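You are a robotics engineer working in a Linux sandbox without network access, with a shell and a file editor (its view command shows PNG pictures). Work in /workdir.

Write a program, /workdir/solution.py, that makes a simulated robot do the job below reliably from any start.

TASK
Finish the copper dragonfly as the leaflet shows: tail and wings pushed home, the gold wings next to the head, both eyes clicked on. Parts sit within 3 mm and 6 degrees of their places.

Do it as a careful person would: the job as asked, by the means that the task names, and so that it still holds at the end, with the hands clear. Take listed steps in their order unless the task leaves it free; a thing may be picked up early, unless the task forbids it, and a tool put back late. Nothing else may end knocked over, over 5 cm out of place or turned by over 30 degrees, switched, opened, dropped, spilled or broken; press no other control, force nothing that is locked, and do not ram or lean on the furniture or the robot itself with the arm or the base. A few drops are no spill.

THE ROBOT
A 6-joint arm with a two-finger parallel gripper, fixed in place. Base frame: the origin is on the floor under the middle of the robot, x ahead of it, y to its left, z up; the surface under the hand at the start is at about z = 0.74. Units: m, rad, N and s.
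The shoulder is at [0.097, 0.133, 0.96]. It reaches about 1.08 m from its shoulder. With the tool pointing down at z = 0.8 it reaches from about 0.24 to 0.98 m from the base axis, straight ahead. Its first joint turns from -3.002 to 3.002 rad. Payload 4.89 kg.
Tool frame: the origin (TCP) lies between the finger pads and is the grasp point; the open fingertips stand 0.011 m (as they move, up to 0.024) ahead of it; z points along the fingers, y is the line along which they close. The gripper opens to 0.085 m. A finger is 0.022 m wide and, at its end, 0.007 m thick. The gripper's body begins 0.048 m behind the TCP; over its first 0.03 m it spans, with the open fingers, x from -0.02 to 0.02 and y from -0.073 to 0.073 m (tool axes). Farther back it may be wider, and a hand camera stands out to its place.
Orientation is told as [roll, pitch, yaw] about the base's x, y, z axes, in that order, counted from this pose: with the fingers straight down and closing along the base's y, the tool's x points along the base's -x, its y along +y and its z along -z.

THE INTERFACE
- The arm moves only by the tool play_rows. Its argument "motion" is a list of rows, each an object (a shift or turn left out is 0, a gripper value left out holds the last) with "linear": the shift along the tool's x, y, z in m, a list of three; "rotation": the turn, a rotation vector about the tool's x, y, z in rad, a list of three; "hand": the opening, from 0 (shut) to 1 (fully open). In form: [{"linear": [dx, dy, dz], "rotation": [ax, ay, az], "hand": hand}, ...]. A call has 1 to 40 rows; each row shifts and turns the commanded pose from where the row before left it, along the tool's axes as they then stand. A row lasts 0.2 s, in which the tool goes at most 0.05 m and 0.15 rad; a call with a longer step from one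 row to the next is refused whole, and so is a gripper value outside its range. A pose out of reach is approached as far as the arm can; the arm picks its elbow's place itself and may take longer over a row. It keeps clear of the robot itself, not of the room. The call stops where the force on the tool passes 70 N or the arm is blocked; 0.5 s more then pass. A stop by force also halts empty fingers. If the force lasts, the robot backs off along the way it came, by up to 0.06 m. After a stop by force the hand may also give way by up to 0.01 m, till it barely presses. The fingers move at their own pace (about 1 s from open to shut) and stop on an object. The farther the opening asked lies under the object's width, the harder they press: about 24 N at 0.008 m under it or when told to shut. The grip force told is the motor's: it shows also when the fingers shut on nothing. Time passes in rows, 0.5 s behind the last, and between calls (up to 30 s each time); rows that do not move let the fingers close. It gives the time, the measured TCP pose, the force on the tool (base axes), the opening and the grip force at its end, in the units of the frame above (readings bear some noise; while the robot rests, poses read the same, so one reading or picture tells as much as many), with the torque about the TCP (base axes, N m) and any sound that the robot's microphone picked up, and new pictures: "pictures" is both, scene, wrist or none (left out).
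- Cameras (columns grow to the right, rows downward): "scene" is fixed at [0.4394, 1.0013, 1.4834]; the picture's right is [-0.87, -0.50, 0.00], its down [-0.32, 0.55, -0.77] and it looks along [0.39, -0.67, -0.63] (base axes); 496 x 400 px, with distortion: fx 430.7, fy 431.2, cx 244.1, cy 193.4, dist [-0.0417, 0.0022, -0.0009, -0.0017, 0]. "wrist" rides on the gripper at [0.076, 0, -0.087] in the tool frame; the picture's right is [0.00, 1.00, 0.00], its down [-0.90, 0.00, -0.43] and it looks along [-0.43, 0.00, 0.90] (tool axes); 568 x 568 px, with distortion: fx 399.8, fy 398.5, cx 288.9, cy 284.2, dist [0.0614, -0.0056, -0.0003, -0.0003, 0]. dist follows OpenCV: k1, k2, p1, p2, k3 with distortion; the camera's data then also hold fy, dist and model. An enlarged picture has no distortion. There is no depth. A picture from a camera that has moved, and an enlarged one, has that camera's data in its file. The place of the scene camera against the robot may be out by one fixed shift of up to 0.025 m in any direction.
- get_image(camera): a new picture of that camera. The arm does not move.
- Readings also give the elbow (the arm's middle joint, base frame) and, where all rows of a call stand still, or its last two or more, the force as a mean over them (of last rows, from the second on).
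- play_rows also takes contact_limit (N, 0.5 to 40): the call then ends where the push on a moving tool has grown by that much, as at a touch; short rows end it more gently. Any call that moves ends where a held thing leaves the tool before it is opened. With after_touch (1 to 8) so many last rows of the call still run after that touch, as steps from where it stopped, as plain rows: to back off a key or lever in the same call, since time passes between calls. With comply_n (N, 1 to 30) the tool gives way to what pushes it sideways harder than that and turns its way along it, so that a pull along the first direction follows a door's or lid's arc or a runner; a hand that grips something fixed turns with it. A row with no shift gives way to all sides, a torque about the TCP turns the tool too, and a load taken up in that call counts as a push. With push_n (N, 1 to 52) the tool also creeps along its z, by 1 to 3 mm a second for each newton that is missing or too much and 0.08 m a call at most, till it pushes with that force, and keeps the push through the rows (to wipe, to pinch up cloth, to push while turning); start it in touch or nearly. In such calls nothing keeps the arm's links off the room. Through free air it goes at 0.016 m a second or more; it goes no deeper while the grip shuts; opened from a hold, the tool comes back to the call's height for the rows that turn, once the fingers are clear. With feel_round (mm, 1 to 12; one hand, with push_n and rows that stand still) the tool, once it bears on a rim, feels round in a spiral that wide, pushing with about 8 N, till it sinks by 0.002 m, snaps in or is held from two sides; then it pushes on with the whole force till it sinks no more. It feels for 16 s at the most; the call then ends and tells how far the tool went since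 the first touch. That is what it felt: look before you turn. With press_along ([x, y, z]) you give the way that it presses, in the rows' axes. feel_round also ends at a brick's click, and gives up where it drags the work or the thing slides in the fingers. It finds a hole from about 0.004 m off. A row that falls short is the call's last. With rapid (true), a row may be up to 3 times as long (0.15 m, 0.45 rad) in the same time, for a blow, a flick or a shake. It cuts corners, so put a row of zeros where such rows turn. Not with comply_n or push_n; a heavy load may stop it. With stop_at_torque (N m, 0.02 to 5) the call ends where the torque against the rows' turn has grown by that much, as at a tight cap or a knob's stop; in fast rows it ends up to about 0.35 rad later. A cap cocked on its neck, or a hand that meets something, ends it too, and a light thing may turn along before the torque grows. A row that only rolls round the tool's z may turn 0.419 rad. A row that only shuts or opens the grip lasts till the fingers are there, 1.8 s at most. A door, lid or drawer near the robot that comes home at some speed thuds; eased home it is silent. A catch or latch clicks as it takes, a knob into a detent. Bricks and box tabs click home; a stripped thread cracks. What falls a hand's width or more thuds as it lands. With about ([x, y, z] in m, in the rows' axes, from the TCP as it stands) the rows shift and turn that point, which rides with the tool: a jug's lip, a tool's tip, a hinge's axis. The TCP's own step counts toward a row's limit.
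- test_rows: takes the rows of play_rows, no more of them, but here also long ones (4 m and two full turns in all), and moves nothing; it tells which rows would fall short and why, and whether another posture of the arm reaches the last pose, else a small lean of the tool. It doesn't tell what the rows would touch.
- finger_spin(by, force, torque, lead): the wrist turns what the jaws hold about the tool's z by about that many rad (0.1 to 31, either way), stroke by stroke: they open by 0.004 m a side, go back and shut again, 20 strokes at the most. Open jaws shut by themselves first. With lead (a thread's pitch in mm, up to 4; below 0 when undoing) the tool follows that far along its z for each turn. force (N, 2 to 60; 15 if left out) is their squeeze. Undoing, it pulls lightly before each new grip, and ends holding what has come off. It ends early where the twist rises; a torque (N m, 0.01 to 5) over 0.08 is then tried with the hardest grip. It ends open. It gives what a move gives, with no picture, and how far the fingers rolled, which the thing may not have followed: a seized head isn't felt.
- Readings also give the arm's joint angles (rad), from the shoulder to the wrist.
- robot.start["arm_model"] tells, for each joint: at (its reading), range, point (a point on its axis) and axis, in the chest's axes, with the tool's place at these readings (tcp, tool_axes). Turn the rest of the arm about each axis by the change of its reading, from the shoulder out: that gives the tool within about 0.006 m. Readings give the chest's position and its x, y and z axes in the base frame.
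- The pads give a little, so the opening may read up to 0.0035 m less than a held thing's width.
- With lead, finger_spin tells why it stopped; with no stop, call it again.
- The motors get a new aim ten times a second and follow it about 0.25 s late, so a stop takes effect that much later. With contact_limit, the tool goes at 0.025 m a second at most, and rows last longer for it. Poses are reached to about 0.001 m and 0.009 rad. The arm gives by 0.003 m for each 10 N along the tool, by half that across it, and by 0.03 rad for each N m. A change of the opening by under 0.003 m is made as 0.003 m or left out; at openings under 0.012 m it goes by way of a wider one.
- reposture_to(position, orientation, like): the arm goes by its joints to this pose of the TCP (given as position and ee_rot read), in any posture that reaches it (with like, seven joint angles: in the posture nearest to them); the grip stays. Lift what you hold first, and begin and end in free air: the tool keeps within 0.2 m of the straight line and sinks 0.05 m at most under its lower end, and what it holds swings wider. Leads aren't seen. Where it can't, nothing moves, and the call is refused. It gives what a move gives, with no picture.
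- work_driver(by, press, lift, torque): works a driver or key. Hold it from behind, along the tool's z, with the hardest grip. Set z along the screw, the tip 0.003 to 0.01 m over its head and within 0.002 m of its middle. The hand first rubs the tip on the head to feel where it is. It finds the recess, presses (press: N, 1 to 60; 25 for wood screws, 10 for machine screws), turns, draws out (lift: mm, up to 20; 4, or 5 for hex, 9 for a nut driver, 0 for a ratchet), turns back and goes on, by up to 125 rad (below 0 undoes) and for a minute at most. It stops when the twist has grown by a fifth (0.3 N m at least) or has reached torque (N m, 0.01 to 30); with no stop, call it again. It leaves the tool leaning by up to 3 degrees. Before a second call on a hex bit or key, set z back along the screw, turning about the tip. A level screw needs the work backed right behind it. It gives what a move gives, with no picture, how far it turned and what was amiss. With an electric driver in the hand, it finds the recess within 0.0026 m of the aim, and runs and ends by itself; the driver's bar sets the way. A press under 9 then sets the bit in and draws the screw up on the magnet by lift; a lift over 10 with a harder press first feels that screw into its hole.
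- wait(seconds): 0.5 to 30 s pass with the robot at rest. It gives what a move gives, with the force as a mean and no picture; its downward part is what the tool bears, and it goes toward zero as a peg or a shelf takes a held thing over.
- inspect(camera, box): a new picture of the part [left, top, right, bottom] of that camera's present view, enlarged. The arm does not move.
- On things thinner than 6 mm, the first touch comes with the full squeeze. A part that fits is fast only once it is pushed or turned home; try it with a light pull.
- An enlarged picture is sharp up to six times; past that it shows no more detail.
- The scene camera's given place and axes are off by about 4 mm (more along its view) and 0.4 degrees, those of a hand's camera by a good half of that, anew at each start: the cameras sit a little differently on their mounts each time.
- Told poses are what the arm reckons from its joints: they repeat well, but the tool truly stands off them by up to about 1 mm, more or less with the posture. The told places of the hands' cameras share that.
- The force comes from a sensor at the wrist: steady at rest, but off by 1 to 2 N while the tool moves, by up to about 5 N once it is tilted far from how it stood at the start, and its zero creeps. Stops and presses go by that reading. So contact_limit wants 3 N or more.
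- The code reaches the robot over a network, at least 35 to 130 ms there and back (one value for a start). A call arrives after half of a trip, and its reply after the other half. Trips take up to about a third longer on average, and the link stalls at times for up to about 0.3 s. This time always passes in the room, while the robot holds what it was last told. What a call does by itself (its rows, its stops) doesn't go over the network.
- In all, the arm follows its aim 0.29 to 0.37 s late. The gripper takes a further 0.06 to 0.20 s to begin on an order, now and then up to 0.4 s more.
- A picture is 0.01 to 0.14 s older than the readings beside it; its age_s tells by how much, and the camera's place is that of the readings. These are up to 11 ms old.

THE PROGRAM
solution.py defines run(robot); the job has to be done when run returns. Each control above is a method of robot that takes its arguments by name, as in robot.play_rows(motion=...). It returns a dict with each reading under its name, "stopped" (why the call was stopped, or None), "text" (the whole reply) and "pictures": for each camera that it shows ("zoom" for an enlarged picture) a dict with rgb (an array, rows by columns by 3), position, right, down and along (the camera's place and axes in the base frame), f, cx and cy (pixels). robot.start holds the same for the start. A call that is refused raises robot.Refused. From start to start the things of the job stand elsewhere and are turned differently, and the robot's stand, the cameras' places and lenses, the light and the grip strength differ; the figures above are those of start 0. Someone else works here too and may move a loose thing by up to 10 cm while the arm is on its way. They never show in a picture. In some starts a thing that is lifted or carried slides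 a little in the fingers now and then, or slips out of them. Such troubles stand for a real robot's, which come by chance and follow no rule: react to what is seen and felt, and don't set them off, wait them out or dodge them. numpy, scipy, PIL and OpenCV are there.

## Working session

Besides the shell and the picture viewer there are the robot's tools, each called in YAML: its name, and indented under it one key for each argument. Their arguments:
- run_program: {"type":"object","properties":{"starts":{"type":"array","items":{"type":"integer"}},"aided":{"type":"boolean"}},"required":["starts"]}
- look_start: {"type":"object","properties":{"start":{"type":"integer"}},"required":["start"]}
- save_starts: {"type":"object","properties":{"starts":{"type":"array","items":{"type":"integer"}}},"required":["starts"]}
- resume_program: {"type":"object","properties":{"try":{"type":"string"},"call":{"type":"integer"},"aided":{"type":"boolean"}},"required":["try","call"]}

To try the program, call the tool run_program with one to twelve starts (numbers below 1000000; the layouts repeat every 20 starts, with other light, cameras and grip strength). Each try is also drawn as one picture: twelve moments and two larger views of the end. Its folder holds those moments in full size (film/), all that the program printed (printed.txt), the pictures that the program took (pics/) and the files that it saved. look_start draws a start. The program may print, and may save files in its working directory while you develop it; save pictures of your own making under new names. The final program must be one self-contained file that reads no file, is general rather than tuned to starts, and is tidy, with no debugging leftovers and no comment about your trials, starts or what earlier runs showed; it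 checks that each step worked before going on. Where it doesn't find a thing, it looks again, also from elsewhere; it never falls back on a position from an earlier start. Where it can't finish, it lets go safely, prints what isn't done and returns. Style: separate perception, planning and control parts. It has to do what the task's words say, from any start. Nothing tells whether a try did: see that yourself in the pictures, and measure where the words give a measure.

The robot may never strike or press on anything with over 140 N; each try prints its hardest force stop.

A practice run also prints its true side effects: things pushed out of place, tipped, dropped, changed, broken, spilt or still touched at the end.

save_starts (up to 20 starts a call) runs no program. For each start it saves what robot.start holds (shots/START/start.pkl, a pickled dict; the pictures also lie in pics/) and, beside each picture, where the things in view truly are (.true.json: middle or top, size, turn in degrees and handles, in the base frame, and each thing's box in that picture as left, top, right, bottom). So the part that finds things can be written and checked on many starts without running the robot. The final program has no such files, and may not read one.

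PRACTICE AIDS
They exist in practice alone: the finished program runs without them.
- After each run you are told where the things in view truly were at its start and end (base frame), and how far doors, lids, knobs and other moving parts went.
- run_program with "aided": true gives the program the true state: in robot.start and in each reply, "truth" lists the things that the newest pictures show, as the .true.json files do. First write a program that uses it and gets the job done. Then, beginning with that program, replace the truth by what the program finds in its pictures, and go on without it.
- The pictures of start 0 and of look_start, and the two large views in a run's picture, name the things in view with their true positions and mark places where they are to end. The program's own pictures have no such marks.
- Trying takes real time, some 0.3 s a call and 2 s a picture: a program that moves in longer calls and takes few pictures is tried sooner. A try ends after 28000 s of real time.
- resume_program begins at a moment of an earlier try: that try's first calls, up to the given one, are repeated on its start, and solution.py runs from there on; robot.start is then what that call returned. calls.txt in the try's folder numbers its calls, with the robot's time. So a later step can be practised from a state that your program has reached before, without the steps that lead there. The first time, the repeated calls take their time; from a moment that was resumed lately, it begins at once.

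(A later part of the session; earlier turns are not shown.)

```bash
cd /workdir && cat src/10_geometry.py src/45_scene.py src/50_plan.py
```

```text
"""Assembles the copper dragonfly: tail, green wings, gold wings, head, eyes.

The file has five parts: geometry, the kit's shapes, perception, planning and control.
A pose is a 4x4 matrix; lengths are in metres, except that shapes are drawn in millimetres.
"""
import copy
import itertools
from collections import Counter
from contextlib import suppress
from dataclasses import dataclass, replace
from functools import cached_property, lru_cache

import cv2
import numpy as np
from scipy import ndimage
from scipy.spatial import ConvexHull, cKDTree
from scipy.spatial.transform import Rotation

# ======================================================================================
# Geometry
# ======================================================================================

MM = 1e-3
DEG = np.pi / 180
X, Y, Z = np.eye(3)


def unit(v):
    v = np.asarray(v, float)
    return v / np.maximum(np.linalg.norm(v, axis=-1, keepdims=True), 1e-12)


def wrap(angle):
    return (angle + np.pi) % (2 * np.pi) - np.pi


def frame(position=(0, 0, 0), axes=np.eye(3)):
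    pose = np.eye(4)
    pose[:3, :3], pose[:3, 3] = axes, position
    return pose


def turn(rotvec):
    return frame(axes=cv2.Rodrigues(np.asarray(rotvec, float))[0])


def twist(six):
    """The pose that a shift and a rotation vector stand for."""
    return frame(six[:3]) @ turn(six[3:6])


def inv(pose):
    return frame(-pose[:3, :3].T @ pose[:3, 3], pose[:3, :3].T)


def rigid(pose):
    """The pose rid of the rounding errors that long chains of products gather."""
    return frame(pose[:3, 3], Rotation.from_matrix(pose[:3, :3]).as_matrix())


def apply(pose, points):
    return np.asarray(points, float) @ pose[:3, :3].T + pose[:3, 3]


def distance(a, b):
    return np.linalg.norm(a[:3, 3] - b[:3, 3])


def rotvec_of(pose):
    return Rotation.from_matrix(pose[:3, :3]).as_rotvec()


def heading(v):
    return np.arctan2(v[1], v[0])


def swing(a, b):
    """The least turn that brings direction a onto direction b."""
    axis = np.cross(a, b + 1e-9)
    return turn(unit(axis) * np.arctan2(np.linalg.norm(axis), np.dot(a, b)))


class Shape:
    """A rigid thing made of convex solids, each given by its corners in millimetres."""

    def __init__(self, solids, crease=50 * DEG):
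        self.solids = [np.asarray(s, float) * MM for s in solids]
        self.corners = np.vstack(self.solids)
        self.middle = (self.corners.min(0) + self.corners.max(0)) / 2
        self.centres = np.array([solid.mean(0) for solid in self.solids])
        self.radii = np.array([np.linalg.norm(solid - solid.mean(0), axis=1).max() for solid in self.solids])
        self.planes, ends, sides = [], [], []
        first = 0
        for corners in self.solids:
            hull = ConvexHull(corners)
            self.planes.append(np.unique(hull.equations.round(7), axis=0))
            for face, slot in zip(*np.nonzero(hull.neighbors > np.arange(hull.nsimplex)[:, None])):
                pair = hull.equations[[face, hull.neighbors[face, slot]]]
                if pair[0, :3] @ pair[1, :3] < 1 - 1e-7:
                    ends.append(np.delete(hull.simplices[face], slot) + first)
                    sides.append(pair)
            first += len(corners)
        self.ends, self.sides = np.array(ends), np.array(sides)
        self.sharp = (self.sides[:, 0, :3] * self.sides[:, 1, :3]).sum(1) < np.cos(crease)

    def hides(self, eye, points, margin=-0.08 * MM):
        """Which of the points the shape, grown by the margin, screens from the eye."""
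        hidden = np.zeros(len(points), bool)
        towards = self.centres - eye
        passes_by = (towards ** 2).sum(1) - (unit(points - eye) @ towards.T) ** 2
        for planes in itertools.compress(self.planes, (passes_by < (self.radii + 2 * MM) ** 2).any(0)):
            near = points @ planes[:, :3].T + planes[:, 3] - margin
            far = planes[:, :3] @ eye + planes[:, 3] - margin
            with np.errstate(divide="ignore", invalid="ignore"):
                cut = near / (near - far)
            enter = np.where(near > 0, np.where(far > 0, 2, cut), 0).max(1)
            leave = np.where((near <= 0) & (far > 0), cut, 1).min(1)
            hidden |= enter < leave
        return hidden

    def sample_edges(self, eye, step):
        """Evenly spaced places (edge, fraction along it) on the outlines and creases."""
        front = self.sides[..., :3] @ eye + self.sides[..., 3] > 0
        edges = np.flatnonzero((front[:, 0] != front[:, 1]) | (front.all(1) & self.sharp))
        a, b = self.corners[self.ends[edges].T]
        length = np.linalg.norm(np.cross(b - a, unit(a - eye)), axis=1) + 1e-9
        total = np.cumsum(length)
        along = np.arange(step / 2, total[-1], step)
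        which = np.searchsorted(total, along)
        return edges[which], 1 - (total[which] - along) / length[which]

    def outline(self, eye, step):
        """Points on the edges that the eye sees, and their directions."""
        edges, fraction = self.sample_edges(eye, step)
        a, b = self.corners[self.ends[edges].T]
        points = a + (b - a) * fraction[:, None]
        seen = ~self.hides(eye, points)
        return points[seen], unit(b - a)[seen]


def screened(things, eye, points, margin=0.4 * MM):
    """Which of the points any of the things, pairs of a shape and a pose, hides from the eye."""
    hidden = np.zeros(len(points), bool)
    for shape, pose in things:
        hidden |= shape.hides(apply(inv(pose), eye), apply(inv(pose), points), margin)
    return hidden


def box(xs, ys, zs):
    """A box from three spans; a single number is a width centred on zero."""
    spans = [s if np.ndim(s) else (-s / 2, s / 2) for s in (xs, ys, zs)]
    return np.array(list(itertools.product(*spans)), float)


def round_box(xs, ys, zs, radius):
    corners = box(xs, ys, zs)
    core = corners - radius * np.sign(corners - corners.mean(0))
    rays = unit([d for d in itertools.product((-1, 0, 1), repeat=3) if any(d)])
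    return (core[:, None] + radius * rays).reshape(-1, 3)


def lathe(profile, axis=2, sides=24):
    """A solid of revolution about the x (0) or z (2) axis, from (height, radius) pairs."""
    angles = np.arange(sides) * 2 * np.pi / sides
    points = [(r * np.cos(a), r * np.sin(a), h) for h, r in profile for a in angles]
    return np.roll(points, (axis + 1) % 3, axis=1)


def prism(outline, zs):
    return np.array([(x, y, z) for x, y in outline for z in zs], float)


class Scene:
    """What is known about the things on the table."""

    def __init__(self):
        self.table, self.table_middle = TABLE_HEIGHT, None
        self.body = None     # its pose
        self.fitted = {}     # for each step begun, the pose of its part in the body's frame
        self.loose = []      # the parts that lie about
        self.boards, self.leaflets = [], []
        self.clearings = np.zeros((0, 3))

    def pose_of(self, step):
        """Where the step's part is, or will be."""
        return self.body @ self.fitted[step] if step in self.fitted else self.seat_of(step)

    def seat_of(self, step):
        return (self.pose_of(step.on) if step.on else self.body) @ step.seat

    def standing_off(self, step, pose):
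        """How far a part at this pose is from home, along the seat's axis."""
        return apply(inv(self.seat_of(step)), pose[:3, 3]) @ step.kind.axis

    def engaged(self, step, pose):
        """Whether a part at this pose is in line with the step's seat and at least half way home."""
        aside = np.cross(apply(inv(self.seat_of(step)) @ pose, step.kind.lead), step.kind.axis)
        return -3 * MM < self.standing_off(step, pose) < step.kind.depth / 2 and np.linalg.norm(aside) < 3 * MM

    def fitted_to(self, body, without=None):
        """The exact shapes of the fitted parts, if the body had this pose."""
        return [(step.kind.shape, body @ pose) for step, pose in self.fitted.items() if step is not without]

    def dragonfly(self, without=None):
        return [(shape, self.body) for shape in (BODY, REED, STONE)] + self.fitted_to(self.body, without)

    def coloured(self):
        """The known things that might be taken for a missing part."""
        return ([(BODY, self.body), (REED, self.body)] + self.fitted_to(self.body) + self.leaflets
                + [(part.kind.bulk, part.pose) for part in self.loose])

    def obstacles(self, without=None):
        things = self.boards + self.leaflets + ([] if self.body is None else [(BODY_BULK, self.body)])
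        things += [(step.kind.bulk, self.pose_of(step)) for step in self.fitted if step is not without]
        return things + [(part.kind.bulk, part.pose) for part in self.loose if part is not without]

    def from_edge(self, points):
        """How far points lie within the table's edges."""
        return (TABLE_SIZE / 2 - np.abs(points[..., :2] - self.table_middle)).min(-1)

    def levels(self, spot, margin):
        """The heights of the surfaces that a thing near the spot may lie on."""
        slabs = [(BOARD, pose, BOARD_HEIGHT) for _, pose in self.boards] + [(STONE, self.body, STONE_HEIGHT)]
        beyond = [(np.abs(apply(inv(pose), spot)) - shape.corners.max(0))[:2].max() for shape, pose, _ in slabs]
        heights = {height for (_, _, height), gap in zip(slabs, beyond) if gap < margin}
        return [self.table + height for height in (heights | {0} if min(beyond) > -margin else heights)]

    def attitudes(self, kind, spot):
        """The ways a part may be lying near the spot, in every turn about the vertical."""
        lying = [frame(Z * level) @ rest for level in self.levels(spot, 0.03) for rest in kind.rests]
        if kind.racked:
            lying.append(frame(Z * (self.table + RACK_HEIGHT)))
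        return [turn(Z * yaw * DEG) @ pose for pose in lying for yaw in range(0, 360, 4 if kind.racked else 12)]

    def enter(self, part):
        """Notes a part that was found, on a seat or loose; false if it is known already."""
        if any(np.linalg.norm(part.middle - apply(pose, shape.middle)) < 0.01 for shape, pose in
               self.fitted_to(self.body) + [(other.kind.shape, other.pose) for other in self.loose]
               if shape is part.kind.shape):
            return False
        for step in STEPS:
            if step.kind is part.kind and self.engaged(step, part.pose):
                self.fitted[step] = inv(self.body) @ self.seat_of(step)
                return True
        self.loose.append(part)
        return True

    def settled(self, kind, pose):
        """A small part's pose, set right onto the surface if it all but rests there."""
        middle = apply(pose, kind.shape.middle)
        for level, rest, symmetry in itertools.product(self.levels(middle, 0.01), kind.rests, kind.symmetries):
            up, drop = (pose @ symmetry @ inv(rest))[:3, 2], middle[2] - level - apply(rest, kind.shape.middle)[2]
            if not kind.racked and abs(drop) < 2.5 * MM and np.linalg.norm(up - Z) * kind.size < 5 * MM:
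                return frame(middle - Z * drop) @ swing(up, Z) @ frame(-middle) @ pose
        return pose


def tumbled(kind, cloud, count=900):
    """The attitudes in which a part stays best within a cloud of points, whatever it leans on."""
    heights = np.linspace(-1, 1, int(100 + 8e4 * kind.size ** 2))
    azimuths = np.arange(len(heights)) * np.pi * (3 - np.sqrt(5))
    directions = np.c_[np.sqrt(1 - heights[:, None] ** 2) * np.c_[np.cos(azimuths), np.sin(azimuths)], heights]
    points = kind.shape.corners[kind.shape.corners @ kind.axis > -MM]  # tabs and pins are of plain brass
    middle = (points.min(0) + points.max(0)) / 2
    points = points[np.unique(np.floor(points * 9 / kind.size), axis=0, return_index=True)[1]]
    aims = np.array([frame(cloud.mean(0)) @ swing(kind.axis, direction) for direction in directions])
    rolls = np.array([turn(kind.axis * spin * DEG) @ frame(kind.axis * slide - middle)
                      for spin in range(0, 360 // len(kind.symmetries), 20)
                      for slide in ((-0.02, -0.005, 0.01) if kind.racked else (0,))])
    poses = (aims[:, None] @ rolls).reshape(-1, 4, 4)
    outside = cKDTree(cloud).query(points @ poses[:, :3, :3].swapaxes(1, 2) + poses[:, None, :3, 3],
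                                   distance_upper_bound=0.015)[0]
    return poses[np.argsort(np.minimum(outside, 0.015).mean(1))[:count]]


def recognise(kind, views, attitudes, spot, screens):
    """The pose of a part that lies near the spot: from one view first, then fitted to all."""
    flat = [refine(kind.shape, guess.pose, views[:1], (4, 4, 2, 2, 2, 5), 5 * MM, screens=screens)
            for guess in propose(kind.shape, views[0], attitudes, spot, 0.03, screens, count=6)]
    fits = []
    for fit in sorted(flat, key=lambda fit: -fit.score)[:3]:
        middle = apply(fit.pose, kind.shape.middle)
        ray = unit(middle - views[0].camera[:3, 3])
        for shift in (0, 8 * MM, -8 * MM):
            fits.append(refine(kind.shape, frame(ray * shift) @ fit.pose, views, (4, 4, 5, 8, 8, 5), 6 * MM,
                               screens=screens))
            if fits[-1].score > SURE:
                return fits[-1]
    return best_of(fits)


def fit_in_hand(part, view, drift, screens):
    """The pose of a held part, which may have slid along `drift`, swung or, if it is round, rolled between the pads."""
    tool = view.tool
    shape, pivot, pose = part.kind.close_up or part.kind.shape, apply(tool, (0, 0, 0.018)), tool @ part.pose
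    axes = (tool @ turn(Y * np.arctan2(drift @ tool[:3, 0], drift @ tool[:3, 2])))[:3, :3]

    def attempt(start, spread):
        return refine(shape, start, [view], spread, 3 * MM, axes, pivot, screens)

    best = unmoved = attempt(pose, (0.2, 1, 1.5, 0.5, 0.5 if part.kind.snaps else 3, 1))
    rolls = [0] if part.kind.racked else either_way(8)
    changes = itertools.product(either_way(*range(5, 61, 5)), rolls, either_way(4))
    for swung, rolled, slid in sorted(changes, key=np.linalg.norm):
        if best.score > SURE:
            break
        rotvec = (axes[:, 1] * swung + pose[:3, 2] * rolled) * DEG
        fit = attempt(frame(pivot + axes[:, 2] * slid * MM) @ turn(rotvec) @ frame(-pivot) @ pose,
                      (0.3 + abs(swung) / 20, 1, 3, 2, 3, 2))
        if fit.score > max(best.score, unmoved.score + 0.1 + 0.004 * abs(swung)):
            best = fit
    if best is not unmoved:
        best = attempt(best.pose, (0.3, 1, 2, 2, 3, 2))
    return Fit(inv(tool) @ best.pose, best.score)


# ======================================================================================
# Planning
# ======================================================================================

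class Trouble(Exception):
    """A step could not be planned or did not work."""


class Misheld(Trouble):
    """A part sits in the fingers in a way that is of no use."""


class NoWay(Trouble):
    """The arm can't get where it is wanted."""


class Kinematics:
    """The six-joint arm in its elbow-up posture, with the lengths that the robot reports."""

    def __init__(self, start):
        model = start["arm_model"]
        point, axis = np.array(model["point"]), np.array(model["axis"])
        self.shoulder = point[0] + start["chest position"]
        self.upper = np.linalg.norm(np.cross(point[3] - point[1], axis[1]))
        self.fore = np.linalg.norm(np.cross(point[4] - point[3], axis[1]))
        self.aside = (point[5] - point[0]) @ axis[1]
        self.wrist = abs((point[6] - point[5]) @ axis[5])
        self.hand = (model["tcp"] - point[5]) @ axis[6]
        limits = np.delete(model["range"], 2, axis=0)
        self.low = np.maximum(limits[:, 0] + 0.12, [-9, -9, 0.2, -9, 0.5, -9])
        self.high = np.minimum(limits[:, 1] - 0.12, [9, 9, 9, 9, np.pi - 0.5, 9])

    def joints(self, tool):
        """The joint angles for a pose of the tool, or None if it is out of reach."""
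        z = tool[:3, 2]
        centre = tool[:3, 3] - self.hand * z - self.shoulder
        radius = np.hypot(*centre[:2])
        if radius < 2 * self.aside:
            return None
        pan = heading(centre) - np.arcsin(self.aside / radius)
        out, left = np.array([np.cos(pan), np.sin(pan), 0]), np.array([-np.sin(pan), np.cos(pan), 0])
        pitch = np.arctan2(-z[2], z @ out)
        link = out * np.sin(pitch) + Z * np.cos(pitch)
        ahead, up = (centre - self.wrist * link) @ out, (centre - self.wrist * link)[2]
        cosine = (ahead ** 2 + up ** 2 - self.upper ** 2 - self.fore ** 2) / (2 * self.upper * self.fore)
        if abs(cosine) > 1:
            return None
        elbow = np.arccos(cosine)
        lift = np.arctan2(ahead, up) - np.arctan2(self.fore * np.sin(elbow), self.upper + self.fore * cosine)
        q = np.array([pan, lift, elbow, lift + elbow + np.pi / 2 - pitch, np.arccos(z @ left),
                      np.arctan2(tool[:3, 1] @ link, -tool[:3, 0] @ link)])
        return q if (q > self.low).all() and (q < self.high).all() else None

    def posture(self, q):
        """The tool's pose at these joint angles, and spheres that cover the forearm and wrist."""
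        out, left = np.array([np.cos(q[0]), np.sin(q[0]), 0]), np.array([-np.sin(q[0]), np.cos(q[0]), 0])
        pitch = q[1] + q[2] - q[3] + np.pi / 2
        upper, fore, link, square = (out * np.sin(a) + Z * np.cos(a)
                                     for a in (q[1], q[1] + q[2], pitch, pitch + np.pi / 2))
        elbow = self.shoulder + self.upper * upper
        wrist = elbow + self.fore * fore
        corner = wrist + self.aside * left
        z = square * np.sin(q[4]) + left * np.cos(q[4])
        y = left * np.sin(q[4]) - square * np.cos(q[4])
        tool = frame(corner + self.wrist * link + self.hand * z, np.array([-link, y, z]).T) @ turn(Z * q[5])
        centres = np.vstack([np.linspace(elbow, wrist, 10), np.linspace(wrist - 0.03 * left, corner, 5),
                             np.linspace(corner - 0.03 * link, corner + self.wrist * link, 4)])
        return tool, np.c_[centres, np.full(len(centres), 0.058)]

    def strain(self, tool):
        """Grows from 0 as a pose within reach nears the end of any joint's range."""
        q = self.joints(tool)
        return 4 * np.clip(0.2 - np.minimum(q - self.low, self.high - q), 0, 1).sum()


def straight(start, goal, stride=0.02, sweep=0.13):
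    """Poses along the straight way from start to goal, the start left out."""
    shift, rotvec = goal[:3, 3] - start[:3, 3], rotvec_of(inv(start) @ goal)
    count = int(max(np.linalg.norm(shift) / stride, np.linalg.norm(rotvec) / sweep)) + 1
    return [frame(shift * t) @ start @ turn(rotvec * t) for t in np.arange(1, count + 1) / count]


def backed(tool, length):
    """The pose drawn back along the fingers."""
    return tool @ frame(-Z * length)


class Space:
    """What the arm has to keep clear of, and the ways that lead through it.

    A load is a table of spheres (x, y, z, radius) in the tool's frame: the hand and what it holds.
    """

    SKY = 0.205  # over this height nothing but the leaflet is in the way, wherever things are put

    def __init__(self, kinematics, table, obstacles):
        self.kinematics, self.table, self.obstacles = kinematics, table, obstacles
        solids = [np.array([[0, 0, 1, -table]])]
        solids += [planes @ inv(pose) for shape, pose in obstacles for planes in shape.planes]
        self.planes = np.vstack(solids)
        self.firsts = np.cumsum([0] + [len(planes) for planes in solids[:-1]])

    def including(self, obstacles):
        return Space(self.kinematics, self.table, self.obstacles + obstacles)

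    def room(self, spheres):
        """For each sphere, the gap to the nearest obstacle."""
        heights = spheres[:, :3] @ self.planes[:, :3].T + self.planes[:, 3]
        return np.maximum.reduceat(heights, self.firsts, axis=1).min(1) - spheres[:, 3]

    def clearance(self, tool, load):
        """The least gap around the arm and its load; -1 if the pose is out of reach."""
        q = self.kinematics.joints(tool)
        if q is None:
            return -1.0
        carried = np.c_[apply(tool, load[:, :3]), load[:, 3]]
        return self.room(np.vstack([carried, self.kinematics.posture(q)[1]])).min()

    def altitude(self, tool, load):
        return (apply(tool, load[:, :3])[:, 2] - load[:, 3]).min() - self.table

    def raised(self, tool, rise):
        """The pose lifted, and drawn in toward the shoulder as far as the reach asks."""
        inward = unit((self.kinematics.shoulder - tool[:3, 3]) * (1, 1, 0))
        for draw in np.arange(0, 0.2, 0.01):
            pose = frame(inward * draw + Z * max(rise, 0)) @ tool
            if self.kinematics.joints(pose) is not None:
                return pose
        return None

    def way_up(self, tool, load, altitude, margin=0.012):
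        """A way from a pose up to an altitude on which the clearance widens to the margin."""
        gap = self.clearance(tool, load)
        asides = [np.array([np.cos(a), np.sin(a), 0.25]) for a in np.arange(8) * np.pi / 4]
        detours = [0 * Z, *(-tool[:3, 2] * d for d in (0.05, 0.12)), *(a * d for d in (0.04, 0.09) for a in asides)]
        for detour in detours:
            via = frame(detour) @ tool
            top = self.raised(via, altitude - self.altitude(via, load))
            if top is not None:
                path = [tool] + straight(tool, via, 0.015) + straight(via, top, 0.015)
                if all(self.clearance(pose, load) > min(margin, gap - MM + 0.05 * distance(pose, tool))
                       for pose in path):
                    return path
        return None

    def sweep(self, start, goal):
        """Poses from start to goal with every joint turning evenly, so that none meets its end."""
        a, b = self.kinematics.joints(start), self.kinematics.joints(goal)
        turning = max(np.abs(b - a).max(), abs(b[0] - a[0] - b[5] + a[5]))
        count = int(max(distance(start, goal) / 0.03, turning / 0.11)) + 1
        return [self.kinematics.posture(q)[0] for q in np.linspace(a, b, count + 1)[1:]]

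    def route(self, start, goal, load, low=False):
        """The way up from the start, and the way on to the goal: over everything, or if so wished low down."""
        heights = [(0.02, 0.06), (0.02, 0.11)] if low else []
        heights += itertools.product((0.012, 0.003), self.SKY + np.array([0.01, 0.05, 0.1, 0.18]))
        if self.clearance(goal, load) > 0:
            for margin, altitude in heights:
                up, down = (self.way_up(end, load, altitude, margin) for end in (start, goal))
                if up and down:
                    across = self.sweep(up[-1], down[-1])
                    if all(self.altitude(pose, load) > min(self.SKY, altitude - 0.01)
                           and self.clearance(pose, load) > margin for pose in across):
                        return up, across + down[::-1]
        raise NoWay("there is no clear way for the arm")


def facing(mount, azimuth, elevation):
    """The tool's attitude in which the camera sees along this bearing just over the fingers."""
    dip = elevation - 0.2
    along = np.array([np.cos(azimuth) * np.cos(dip), np.sin(azimuth) * np.cos(dip), -np.sin(dip)])
    right = np.array([-np.sin(azimuth), np.cos(azimuth), 0])
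    return np.c_[right, np.cross(along, right), along] @ mount[:3, :3].T


def facings(mount, azimuth, elevation):
    """Attitudes round the wished bearing, each with the cost of straying from it."""
    return [(abs(spin) + 3 * abs(dip), facing(mount, azimuth + spin, elevation + dip))
            for spin in np.arange(-6, 6) * 30 * DEG for dip in (0, -0.2, -0.4, -0.6, 0.2) if elevation + dip > 0.25]


def choose_viewpoint(space, load, mount, attitudes, marks, away, screens, in_hand, earlier):
    """The free pose, in one of the attitudes, that best shows the marks from a side unlike the earlier views'."""
    target, options = marks.mean(0), []
    bearings = [(0, (0, -0.2, 1)), (0.2, (0, -0.38, 1)), (0.3, (0.38, -0.33, 1)), (0.3, (-0.38, -0.33, 1))]
    for (cost, axes), (extra, bearing), back in itertools.product(attitudes, bearings, (0, 0.04, 0.08, 0.15)):
        sight = axes @ apply(mount, unit(bearing) * (away + back))
        options.append((cost + extra + 8 * back, frame(target - sight, axes)))
    best, best_cost = None, np.inf
    for cost, tool in sorted(options, key=lambda option: option[0]):
        if cost > best_cost:
            break
        cost += 15 * max(Space.SKY - space.altitude(tool, load), 0)
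        if cost < best_cost and space.clearance(tool, load) > 0.02:
            things = screens + [(shape, tool @ pose) for shape, pose in in_hand]
            eye = (tool @ mount)[:3, 3]
            cost += 12 * screened(things, eye, marks).mean() + space.kinematics.strain(tool)
            for view in earlier:
                cost += 10 * max(0.5 - np.linalg.norm(unit(eye - target) - unit(view.camera[:3, 3] - target)), 0)
            if cost < best_cost:
                best, best_cost = tool, cost
    if best is None:
        raise NoWay("there is no free place to look from")
    return best
```

```bash
cd /workdir && cat src/70_arm.py src/75_scout.py; cat dev/inject.py dev/hooks.py dev/off.py
```

```text
# ======================================================================================
# Control
# ======================================================================================

class Arm:
    """The robot's calls, in terms of poses in the base frame."""

    TOOL_DOWN = np.diag([-1.0, 1.0, -1.0])

    def __init__(self, robot):
        self.robot = robot
        self.held = None  # the part in the hand, its pose in the tool's frame
        self.heard = ""
        self.read(robot.start)
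        self.aim = self.tool
        self.lens = robot.start["pictures"]["wrist"]
        self.mount = inv(self.tool) @ camera_pose(self.lens)
        self.mount_error, self.camera_shift = np.eye(4), np.eye(4)

    @property
    def load(self):
        hand = hand_spheres(round(self.gap, 3))
        if self.held is None:
            return hand
        skin = apply(self.held.pose, self.held.kind.skin)
        return np.vstack([hand, np.c_[skin, np.zeros(len(skin))]])

    @property
    def in_hand(self):
        """The shapes that ride in front of the camera, with their poses in the tool's frame."""
        return [(finger_shape(self.gap), np.eye(4))] + ([(self.held.kind.shape, self.held.pose)] if self.held else [])

    def read(self, reply):
        axes = Rotation.from_euler("xyz", reply["ee_rot"]).as_matrix() @ self.TOOL_DOWN
        self.tool = frame(reply["position"], axes)
        self.force, self.gap = np.array(reply["wrist_force"]), reply["finger_gap"]
        self.heard += "".join(line for line in reply.get("text", "").splitlines() if line.startswith("heard"))
        return reply

    def play(self, rows, poses, **options):
        """Plays rows that lead through the poses, keeping track of the pose that the robot aims at."""
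        gap = self.gap
        stopped = self.read(self.robot.play_rows(motion=rows, **options))["stopped"] or ""
        self.aim = poses[-1]
        if "row's line" in stopped:
            line = [pose for a, b in zip(poses, poses[1:]) for pose in straight(a, b, 0.3 * MM, 0.003)]
            self.aim = min(line, key=lambda pose: np.linalg.norm((pose - self.tool) * (0.03, 0.03, 0.03, 1)))
        elif stopped:
            self.aim = self.tool
        if self.held and ("left the tool" in stopped or self.gap < min(3 * MM, gap - 3 * MM)):
            name, self.held = self.held.kind.name, None
            raise Trouble(f"the {name} slipped out of the fingers")
        return bool(stopped)

    def follow(self, path, **options):
        """Takes the tool through the poses; true if the robot stopped on the way."""
        poses, rows = [self.aim], []
        for goal in path:
            for pose in straight(poses[-1], goal, 0.048, 0.145):
                step = inv(poses[-1]) @ pose
                row = np.r_[step[:3, 3], rotvec_of(step)].round(4)  # the robot takes no finer rows
                if np.abs(row).max() > 1.5e-4:
                    rows.append({"linear": row[:3].tolist(), "rotation": row[3:].tolist()})
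                    poses.append(rigid(poses[-1] @ twist(row)))
        return any(self.play(rows[k:k + 40], poses[k:k + 41], **options) for k in range(0, len(rows), 40))

    def travel(self, path, **options):
        """Follows a path through free air."""
        stopped, miss = self.follow(path, **options), distance(self.aim, self.tool)
        if not stopped and (miss > 2 * MM or np.linalg.norm(rotvec_of(inv(self.aim) @ self.tool)) > 0.015):
            self.aim = self.tool
        if stopped or miss > 0.01:
            raise Trouble("a move was cut short")

    def go(self, space, goal, low=False):
        """Goes to the goal, feeling its way wherever it is not over everything."""
        up, onward = space.route(self.aim, goal, self.load, low)
        high = list(itertools.takewhile(lambda pose: space.altitude(pose, self.load) > Space.SKY, onward))
        self.travel(up + high)
        self.travel(onward[len(high):], contact_limit=6)

    def slide(self, goal, stride=0.015, **options):
        return self.follow(straight(self.aim, goal, stride), **options)

    def settle(self, goal, point):
        """In free air, goes to the goal and nudges the given point of the tool right onto its place."""
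        self.travel(straight(self.aim, goal, 0.005), contact_limit=6)
        for _ in range(3):
            miss = apply(goal, point) - apply(self.tool, point)
            if np.linalg.norm(miss) < 0.5 * MM:
                break
            self.follow([frame(0.7 * miss) @ self.aim])

    def grip(self, gap):
        self.play([{"hand": float(np.clip(gap / FULL_GAP, 0, 1))}], [self.aim] * 2)

    def release(self, opening):
        self.held = None
        self.grip(opening)

    def adjust_camera(self, mount_error, views):
        """Allows for the error in the mounting, and for a fixed shift between the told places of camera and tool."""
        cameras = [view.camera @ mount_error for view in views]
        terms = np.vstack([np.c_[view.tool[:3, :3], -np.eye(3)] for view in views])
        offsets = np.concatenate([(camera - view.tool)[:3, 3] for camera, view in zip(cameras, views)])
        self.mount_error, self.camera_shift = mount_error, frame(np.linalg.lstsq(terms, offsets, rcond=None)[0][3:])
        self.mount = inv(views[0].tool) @ self.camera_shift @ cameras[0]

    def view(self, picture):
        return View(picture, self.camera_shift @ camera_pose(picture) @ self.mount_error, self.tool, self.in_hand)

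    def look(self):
        return self.view(self.robot.get_image(camera="wrist")["pictures"]["wrist"])

    def look_at(self, points, margin):
        """An enlarged view of the points and a margin around them."""
        seen = apply(inv(self.tool @ self.mount), np.atleast_2d(points))
        depth = np.maximum(seen[:, 2:], 0.03)
        pixels = seen[:, :2] / depth * self.lens["f"] + (self.lens["cx"], self.lens["cy"])
        width = min(self.lens["rgb"].shape[:2])
        pad = margin / depth * self.lens["f"]
        low, high = np.clip([(pixels - pad).min(0), (pixels + pad).max(0)], 0, width)
        side = int(np.clip((high - low).max(), width / 6, width))
        left, top = map(int, np.clip((low + high - side) / 2, 0, width - side))
        reply = self.robot.inspect(camera="wrist", box=[left, top, left + side, top + side])
        return self.view(reply["pictures"]["zoom"])


class Scout:
    """Carries the wrist camera about and keeps the scene up to date."""

    # Rounds of wide views: the radius and azimuth of the middle of each, and the camera's elevation.
    ROUNDS = [[(0.68, -0.25, 1.33), (0.68, 0.3, 1.33), (0.68, 0.85, 1.33),
               (0.95, 0.65, 1.12), (0.95, 0.25, 1.12), (0.95, -0.15, 1.12)],
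              [(0.85, -0.5, 1.3), (0.55, 0.0, 1.4), (0.55, 0.6, 1.4), (0.85, 1.0, 1.3),
               (0.9, 0.5, 1.3), (0.9, 0.05, 1.3), (0.8, 0.25, 0.9)]]

    def __init__(self, arm, scene, planner):
        self.arm, self.scene, self.planner = arm, scene, planner
        self.table_colour = None
        self.calibrated = False

    def bearings(self, spot, aside, elevation):
        return facings(self.arm.mount, heading(spot) + aside, elevation)

    def move_to_see(self, marks, attitudes, away, screens=(), earlier=()):
        arm, space = self.arm, self.planner.space()
        arm.go(space, choose_viewpoint(space, arm.load, arm.mount, attitudes, marks, away,
                                       list(screens), arm.in_hand, earlier))

    # ---- The whole table ----

    def survey(self, stations):
        views = []
        for radius, azimuth, elevation in stations:
            spot = np.array([radius * np.cos(azimuth), radius * np.sin(azimuth), self.scene.table])
            self.move_to_see(spot[None], self.bearings(spot, 0, elevation), 0.6)
            views.append(self.arm.look())
        survey = Survey(views, self.scene.table, self.table_colour)
        self.table_colour = survey.table_colour
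        return survey

    def missing(self, kind):
        """How many parts of a kind are not accounted for."""
        parts = self.scene.loose + ([self.arm.held] if self.arm.held else [])
        return (sum(step.kind is kind and step not in self.scene.fitted for step in STEPS)
                - sum(part.kind is kind for part in parts))

    def take_stock(self):
        """Finds everything afresh, with a second round of views for what the first one misses."""
        scene = self.scene
        for number, stations in enumerate(self.ROUNDS):
            survey = self.survey(stations)
            if number == 0:
                scene.loose, scene.clearings = list(filter(survey.confirms, scene.loose)), survey.clearings(0.06)
                scene.leaflets, scene.boards = survey.leaflets(), survey.boards(scene.boards)
                scene.table_middle, body_found = survey.table_middle(), False
            body_found = body_found or any(self.find_body(spot) for spot in survey.bodies() if scene.from_edge(spot) > 0)
            if body_found:
                for kind in (TAIL, GREEN_WING, GOLD_WING, HEAD, EYE):
                    self.find_parts(kind, survey)
                if not any(self.missing(step.kind) for step in STEPS):
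                    return
        if not body_found:
            raise Trouble("the body is not to be seen")

    # ---- The body and what is fitted to it ----

    def body_view(self, pose, attitudes, margin):
        marks = apply(pose, BODY.centres)
        self.move_to_see(marks, attitudes, 0.2)
        return self.arm.look_at(marks, margin)

    def find_body(self, spot):
        scene = self.scene
        view = self.body_view(frame(spot), self.bearings(spot, 0, 1.35), 0.05)
        attitudes = [frame(Z * spot[2]) @ spin for spin in spins_about(Z, 60)]
        fit = spot_body(view, attitudes, spot, scene.fitted_to)
        if fit.score > LIKELY and not self.calibrated:
            views = [view] + [self.body_view(fit.pose, self.bearings(spot, aside, elevation), 0.025)
                              for aside, elevation in ((1.5, 1.1), (0, 0.65), (-1.5, 1.1))]
            fit, error = calibrate(fit.pose, views)
            if fit.score < SURE:
                return False
            self.arm.adjust_camera(error, views)
            fit.pose, self.calibrated = self.arm.camera_shift @ fit.pose, True
            scene.table = fit.pose[2, 3] - BODY_HEIGHT
        if fit.score > LIKELY:
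            scene.body = fit.pose
        return fit.score > LIKELY

    def track_body(self, view):
        scene = self.scene
        fit = track(BODY, scene.body, view, (3, 3, 0.3, 0.02, 0.02, 2), scene.fitted_to(scene.body))
        if fit.score < LIKELY:
            raise Trouble("the body is not where it was")
        scene.body = fit.pose

    def track_fitted(self, step, view, lifts=(0,)):
        """Measures a fitted part, which may stand off its seat by about any of the lifts."""
        scene, kind = self.scene, step.kind
        seat, along = scene.seat_of(step), np.abs(kind.axis)
        spread, fits = np.r_[0.1 + 2 * along, kind.play], []
        for lift in lifts:
            fits.append(refine(kind.shape, seat @ frame(kind.axis * lift), [view], spread, 2.5 * MM,
                               seat[:3, :3], seat[:3, 3], scene.dragonfly(without=step)))
            if fits[-1].score > SURE:
                break
        if best_of(fits).score > LIKELY:
            scene.fitted[step] = rigid(inv(scene.body) @ best_of(fits).pose)
        return best_of(fits).score > LIKELY

    def sight_seat(self, step, tool):
        """Measures the step's seat from above, with the hand turned as it will be there."""
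        body = self.scene.body
        attitudes = [(0, tool[:3, :3])] + [(cost + 2, axes) for cost, axes in self.bearings(body[:3, 3], 0, 1.3)]
        view = self.body_view(body, attitudes, 0.03)
        self.track_body(view)
        if step.on and not self.track_fitted(step.on, view):
            raise Trouble(f"the {step.on.name} is not on its seat")

    def inspect(self, steps):
        """Measures how the steps' parts sit: wings and tail from above, head and eyes from low down."""
        scene = self.scene
        for upright, group in itertools.groupby(steps, lambda step: step.kind.axis[2] > 0):
            unseen = list(group)
            for aside in (0, 0.8):
                if upright:
                    attitudes = facings(self.arm.mount, heading(-scene.body[:3, 0]) + aside, 0.65)
                    attitudes = [(cost + 8 * max(-axes[2, 2] - 0.8, 0), axes) for cost, axes in attitudes]
                else:
                    attitudes = self.bearings(scene.body[:3, 3], aside, 1.35)
                view = self.body_view(scene.body, attitudes, 0.035 if upright else 0.055)
                self.track_body(view)
                unseen = [step for step in unseen
                          if not self.track_fitted(step, view, np.arange(0, step.kind.depth + MM, 3 * MM))]
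                if not unseen:
                    break
            for step in unseen:
                del scene.fitted[step]
            if unseen:
                raise Trouble(f"the {unseen[0].name} is not on its seat")

    # ---- Loose parts ----

    def part_view(self, marks, aside, elevation, margin, earlier=()):
        self.move_to_see(marks, self.bearings(marks.mean(0), aside, elevation), 0.33,
                         self.scene.dragonfly() + self.scene.leaflets, earlier)
        return self.arm.look_at(marks, margin)

    def find_part(self, kind, spot):
        """Looks near the spot for a part of this kind, at rest or else leaning, and enters it in the scene."""
        scene, views = self.scene, []

        def look(centre, aside, elevation):
            marks = centre + box(1, 1, (0,)) * max(kind.size / 3, 0.03)
            views.append(self.part_view(marks, aside, elevation, kind.size * 0.45 + 0.015, views))
            return Survey(views, scene.table, self.table_colour)

        def judged(fit):
            return fit if survey.confirms(Part(kind, fit.pose)) else Fit(fit.pose, 0.0)

        look(spot, 0, 1.35)
        survey = look(spot, 0.8, 0.95)
        fit = judged(recognise(kind, views, scene.attitudes(kind, spot), spot, scene.dragonfly()))
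        cloud = survey.cloud(kind, spot, scene.coloured()) if fit.score < SURE else []
        if len(cloud) > 100:
            survey = look(cloud.mean(0), -0.8, 1.0)
            cloud = survey.cloud(kind, cloud.mean(0), scene.coloured())
            for order in (views[::-1], views):
                if len(cloud) > 100 and fit.score < SURE:
                    leaning = recognise(kind, order, tumbled(kind, cloud), cloud.mean(0), scene.dragonfly())
                    fit = best_of([fit, judged(leaning)])
        return fit.score > FOUND and scene.enter(Part(kind, scene.settled(kind, fit.pose)))

    def find_parts(self, kind, survey):
        scene, tried = self.scene, []
        while self.missing(kind) and len(tried) < 5:
            spots = survey.spots(kind.colour, 0.03 if kind.racked else 0.015, scene.coloured(), scene.body[:3, 3])
            spots = [spot for spot in spots
                     if scene.from_edge(spot) > 0 and all(np.linalg.norm(spot - other) > 0.025 for other in tried)]
            if not spots:
                break
            tried.append(spots[0])
            with suppress(NoWay):
                self.find_part(kind, spots[0])

    def track_part(self, part, view):
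        """Corrects a loose part's pose by a view."""
        fit = track(part.kind.shape, part.pose, view, (3, 3, 0.5, 0.5, 0.5, 2), self.scene.dragonfly())
        if fit.score < LIKELY:
            self.scene.loose.remove(part)
            raise Trouble(f"the {part.kind.name} is not where it was")
        part.pose = fit.pose

    def track_held(self, view, drift):
        arm = self.arm
        bare = copy.copy(view)
        bare.hand = view.hand[:1]
        fit = fit_in_hand(arm.held, bare, drift, [(BODY, self.scene.body)])
        if fit.score > 0.45:
            arm.held.pose = rigid(fit.pose)
            view.hand = bare.hand + [(arm.held.kind.shape, arm.tool @ fit.pose)]
        return fit.score > 0.45

    def look_in_hand(self, *others, drift=Z):
        """Measures the held part, which has most likely moved along `drift`; the view takes in the other points too."""
        arm = self.arm
        view = arm.look_at(np.vstack([apply(arm.tool @ arm.held.pose, arm.held.kind.skin), *others]), 0.018)
        if not self.track_held(view, drift):
            raise Misheld(f"the {arm.held.kind.name} is not to be made out in the fingers")
        return view

# ---- practice only: drop parts on purpose to exercise recovery ----
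_RNG = [None, 0, False]
_take, _play = Job.take, Arm.play
def _take2(s, m):
    if _RNG[0] is None: _RNG[0] = np.random.default_rng(int(abs(s.arm.mount_error[0, 3]) * 1e9))
    _RNG[2] = False
    _take(s, m)
    _RNG[2] = _RNG[1] < 5 and _RNG[0].random() < (0.3 if m.part.kind.racked else 0.45)
def _play2(s, rows, poses, **o):
    if s.held and _RNG[2] and len(rows) > 8 and 'contact_limit' not in o:
        _RNG[1] += 1; _RNG[2] = False
        k = int(_RNG[0].integers(1, min(len(rows), 32)))
        rows = [dict(r) for r in rows[:k + 2]]; rows[k]['hand'] = min((s.gap + 0.012) / FULL_GAP, 1)
        poses = poses[:len(rows) + 1]
        rows += [{'hand': rows[k]['hand']}] * 3 + [{'hand': 0.0}]
        _log('DROP at', poses[k][:3, 3] / MM)
    return _play(s, rows, poses, **o)
Job.take, Arm.play = _take2, _play2


# ---------------- dev hooks (not part of the final file) ----------------
import pickle, time, traceback, builtins
np.set_printoptions(precision=1, suppress=True, linewidth=200)
_LOG = open('log.txt', 'w'); _N = [0, 0]; _VIEWS = {}; _FITS = []
def _log(*a): builtins.print('[%d]' % _N[0], *a, file=_LOG, flush=True)
def print(*a): builtins.print('[%d]' % _N[0], *a); _log('!!', *a)
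def _d(a, b):
    d = inv(a) @ b
    return '%s %s' % (d[:3, 3] / MM, rotvec_of(d) / DEG)
_NAMES = {id(BODY): 'body', **{id(sh): k.name for k in (TAIL, GREEN_WING, GOLD_WING, HEAD, EYE) for sh in (k.shape, k.close_up) if sh}}
_refine = refine; _R = []
def refine(shape, pose, views, *a, **k):
    f = _refine(shape, pose, views, *a, **k)
    if id(shape) in _NAMES:
        sc = k.get('screens', a[4] if len(a) > 4 else ())
        _R.append((f, shape, views, sc, pose))
    return f
def _last(tag):
    if not _R: return 'nofit'
    f, shape, views, sc, p0 = max(_R, key=lambda r: r[0].score); n = len(_R); first = _R[0][4]; _R.clear(); cnt = []
    for v in views:
        im = v.rgb.copy(); _, px, nr = v.outline(shape, f.pose, sc); cnt.append(len(px))
        if len(px):
            for q, o in zip(px, np.abs(v.edges_near(px, nr, 4)).min(1) < 1.3):
                cv2.circle(im, tuple(np.round(q * 16).astype(int)), 20, (0, 255, 255) if o else (255, 0, 0), -1, cv2.LINE_AA, 4)
        cv2.imwrite('o%03d_%s.jpg' % (v.num, tag.replace(' ', '')), im[:, :, ::-1])
    _FITS.append((tag, _NAMES[id(shape)], [v.num for v in views], first, f.pose, f.score))
    return 's=%.2f n=%s x%d' % (f.score, cnt, n)
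def _wrap(cls, name, after=None, before=None):
    old = getattr(cls, name)
    def new(self, *a, **k):
        b = before(self, *a, **k) if before else None
        try: r = old(self, *a, **k)
        except Trouble:
            if after: after(self, 'TROUBLE', b, *a, **k)
            raise
        if after: after(self, r, b, *a, **k)
        return r
    setattr(cls, name, new)
def _view(s, r, b, p):
    r.num = _N[0]; _N[1] += 1
    _VIEWS[r.num] = ({**p, 'shift': s.camera_shift, 'rgb': cv2.imencode('.png', np.asarray(p['rgb'], np.uint8))[1]}, s.tool, s.gap, s.mount_error, (s.held.kind.name, s.held.pose) if s.held else None)
_wrap(Arm, 'view', _view)
_wrap(Scout, 'survey', lambda s, r, b, st: _log('survey'))
_wrap(Scout, 'find_body', lambda s, r, b, spot: _log('find_body', r, _last('fb'), spot / MM, s.scene.table))
_wrap(Scout, 'find_part', lambda s, r, b, k, spot: _log('find_part', k.name, r, _last('fp'), spot / MM, *((s.scene.loose[-1].middle / MM, 'z', s.scene.loose[-1].pose[2, :3].round(2).tolist()) if r and r != 'TROUBLE' and s.scene.loose else ())))
_wrap(Scout, 'track_body', lambda s, r, b, *a: _log('  body', r, _last('tb'), _d(b, s.scene.body)), lambda s, *a: s.scene.body)
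_wrap(Scout, 'track_fitted', lambda s, r, b, st, *a: _log('  fitted', st.name, r, _last('tf' + st.name), _d(s.scene.seat_of(st), s.scene.pose_of(st))))
_wrap(Scout, 'track_part', lambda s, r, b, p, *a: _log('  part', p.kind.name, r or '', _last('tp'), _d(b, p.pose)), lambda s, p, *a: p.pose)
_wrap(Scout, 'track_held', lambda s, r, b, *a: _log('  held', r, _last('th'), _d(b, s.arm.held.pose), 'gap %.1f' % (s.arm.gap / MM)), lambda s, *a: s.arm.held.pose)
_wrap(Job, 'take', None, lambda s, m: _log('TAKE', m.part.kind.name, [*m.part.kind.grasps, *m.part.kind.makeshifts].index(m.pick.grasp), 'cost %.1f' % m.cost, 'stopover' if m.stopover else ''))
_wrap(Job, 'push', lambda s, r, b, st: _log('PUSH', st.name, r, apply(inv(s.scene.seat_of(st)) @ s.arm.tool @ s.arm.held.pose, (0, 0, 0)) / MM if s.arm.held else '', 'F', s.scene.seat_of(st)[:3, :3].T @ (s.arm.force - b), s.arm.heard, _LAST[0]['grasp_force'], (_LAST[0]['stopped'] or 'NOSTOP')[:17]), lambda s, st: s.arm.force)
for _n in ('put_aside', 'lay_down', 'push_again', 'press'):
    _wrap(Job, _n, (lambda n: lambda s, r, b, *a: print(n, r or '', s.arm.heard))(_n))
def _fol(s, r, b, *a, **k):
    if not r and (distance(s.aim, s.tool) > 2 * MM or np.linalg.norm(rotvec_of(inv(s.aim) @ s.tool)) > 0.01): _log('    miss', _d(s.aim, s.tool))
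_wrap(Arm, 'follow', _fol)
#Job.ATTEMPTS = 9
_LAST = [None]; _run = run
def run(robot):
    class W:
        start = robot.start; Refused = robot.Refused
        def __getattr__(s, k):
            def call(**kw):
                r = getattr(robot, k)(**kw); _N[0] += 1
                if k == 'play_rows':
                    _LAST[0] = r
                    h = [l for l in r['text'].splitlines() if l.startswith('heard')]
                    if (r['stopped'] and k == 'play_rows' and kw.get('contact_limit') not in (7, 17)) or h: _log('    stop:', (r['stopped'] or '')[:50], h or '')
                return r
            return call
    t0 = time.time(); c0 = time.process_time()
    try: _run(W())
    finally:
        pickle.dump((_VIEWS, _FITS), open('views.pkl', 'wb'))
        builtins.print('pictures', _N[1], 'real %.0f cpu %.0f' % (time.time() - t0, time.process_time() - c0))
import glob,pickle,sys,time
for _f in sorted(glob.glob('/workdir/src/*.py')): exec(compile(open(_f).read(),_f,'exec'))
np.set_printoptions(precision=2,suppress=True,linewidth=200)
def load(i):
    f=[g for g in glob.glob(f'/workdir/runs/00[789]_start{i}/data.pkl')][0]
    return pickle.load(open(f,'rb'))
def start(i): return pickle.load(open(f'/workdir/shots/{i}/start.pkl','rb'))
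def mont(ims,nc,out='/workdir/pics/a.png',s=1):
    ims=list(ims)
    while len(ims)%nc: ims.append(0*ims[0])
    im=np.vstack([np.hstack(ims[i:i+nc]) for i in range(0,len(ims),nc)])
    cv2.imwrite(out,cv2.resize(im,None,fx=s,fy=s,interpolation=cv2.INTER_AREA)[:,:,::-1])
def overlay(view,items,text=''):
    im=view.rgb.copy()
    for shape,pose in items:
        _,px,n=view.outline(shape,pose)
        if len(px):
            ok=np.abs(view.edges_near(px,n,4)).min(1)<1.3
            for q,o in zip(px,ok): cv2.circle(im,tuple(np.round(q*16).astype(int)),22,(0,255,255) if o else (255,0,0),-1,cv2.LINE_AA,4)
    cv2.putText(im,text,(5,25),0,0.8,(255,0,255),2)
    return im
def mkview(p,tool,gap,err=np.eye(4)): return View(p,camera_pose(p)@err,tool,[(finger_shape(gap),np.eye(4))])
KIND={'narrow gold wing':GOLD_WING,'broad green wing':GREEN_WING,'jointed tail':TAIL,'dragonfly head':HEAD,'bead eye':EYE}
def true_scene(i):
    import os
    T,log=load(i); sc=Scene()
    for t in T:
        P=frame([*t['centre'][:2],.74])@turn(Z*t['yaw']*DEG); n=t['name']
        if 'body' in n: sc.body=frame(Z*.14)@P@turn(-Z*np.pi/2)
        elif 'board' in n: sc.boards.append((board_bulk(1 if 'tail' in n else -1),P))
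        elif 'leaf' in n: sc.leaflets.append((LEAFLET_BULK,P@frame((0,-.095,0))@turn(Z*np.pi/2)))
        else:
            k=KIND[n]
            if k.racked: A=frame(Z*.034)
            else: A=frame(Z*(.018 if t['foot_top_z'][0]>.75 else 0))@(turn(Z*np.pi*(i!=15))@k.rests[1] if t['tilt']>40 else k.rests[0])
            sc.loose.append(Part(k,P@frame(-apply(A,k.shape.middle)*(1,1,0))@A))
    f=f'/tmp/clear{i}.npy'
    if not os.path.exists(f): np.save(f,Survey([mkview(p,t,g) for tag,p,t,g in log[:3]],0.74).clearings(0.06))
    sc.clearings=np.load(f)
    f=f'/tmp/tab{i}.npz'
    if not os.path.exists(f):
        R=Run(sorted(glob.glob(f'/workdir/runs/0[12][019]_start{i}/views.pkl'))[-1].split('/')[3]); s=Survey([R.view(n) for n in sorted(R.V)[:6]],0.74)
        np.savez(f,m=s.table_middle(),c=s.clearings(0.06))
    sc.table_middle,sc.clearings=np.load(f)['m'],np.load(f)['c']
    return sc
KN={k.name:k for k in (TAIL,GREEN_WING,GOLD_WING,HEAD,EYE)}
class Run:
    def __init__(s,name):
        s.V,s.F=pickle.load(open(glob.glob(f'/workdir/runs/{name}/views.pkl')[0],'rb'))
    def view(s,n,held=False):
        p,tool,gap,err,h=s.V[n]
        p={**p,'rgb':cv2.imdecode(p['rgb'],1)}
        v=View(p,p.get('shift',np.eye(4))@camera_pose(p)@err,tool,[(finger_shape(gap),np.eye(4))]+([(KN[h[0]].shape,h[1])] if held and h else []))
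        v.tool,v.gap,v.held=tool,gap,(Part(KN[h[0]],h[1]) if h else None)
        return v
    def fit(s,n,tag=None): return [f for f in s.F if n in f[2] and (tag is None or f[0]==tag)][0]
```

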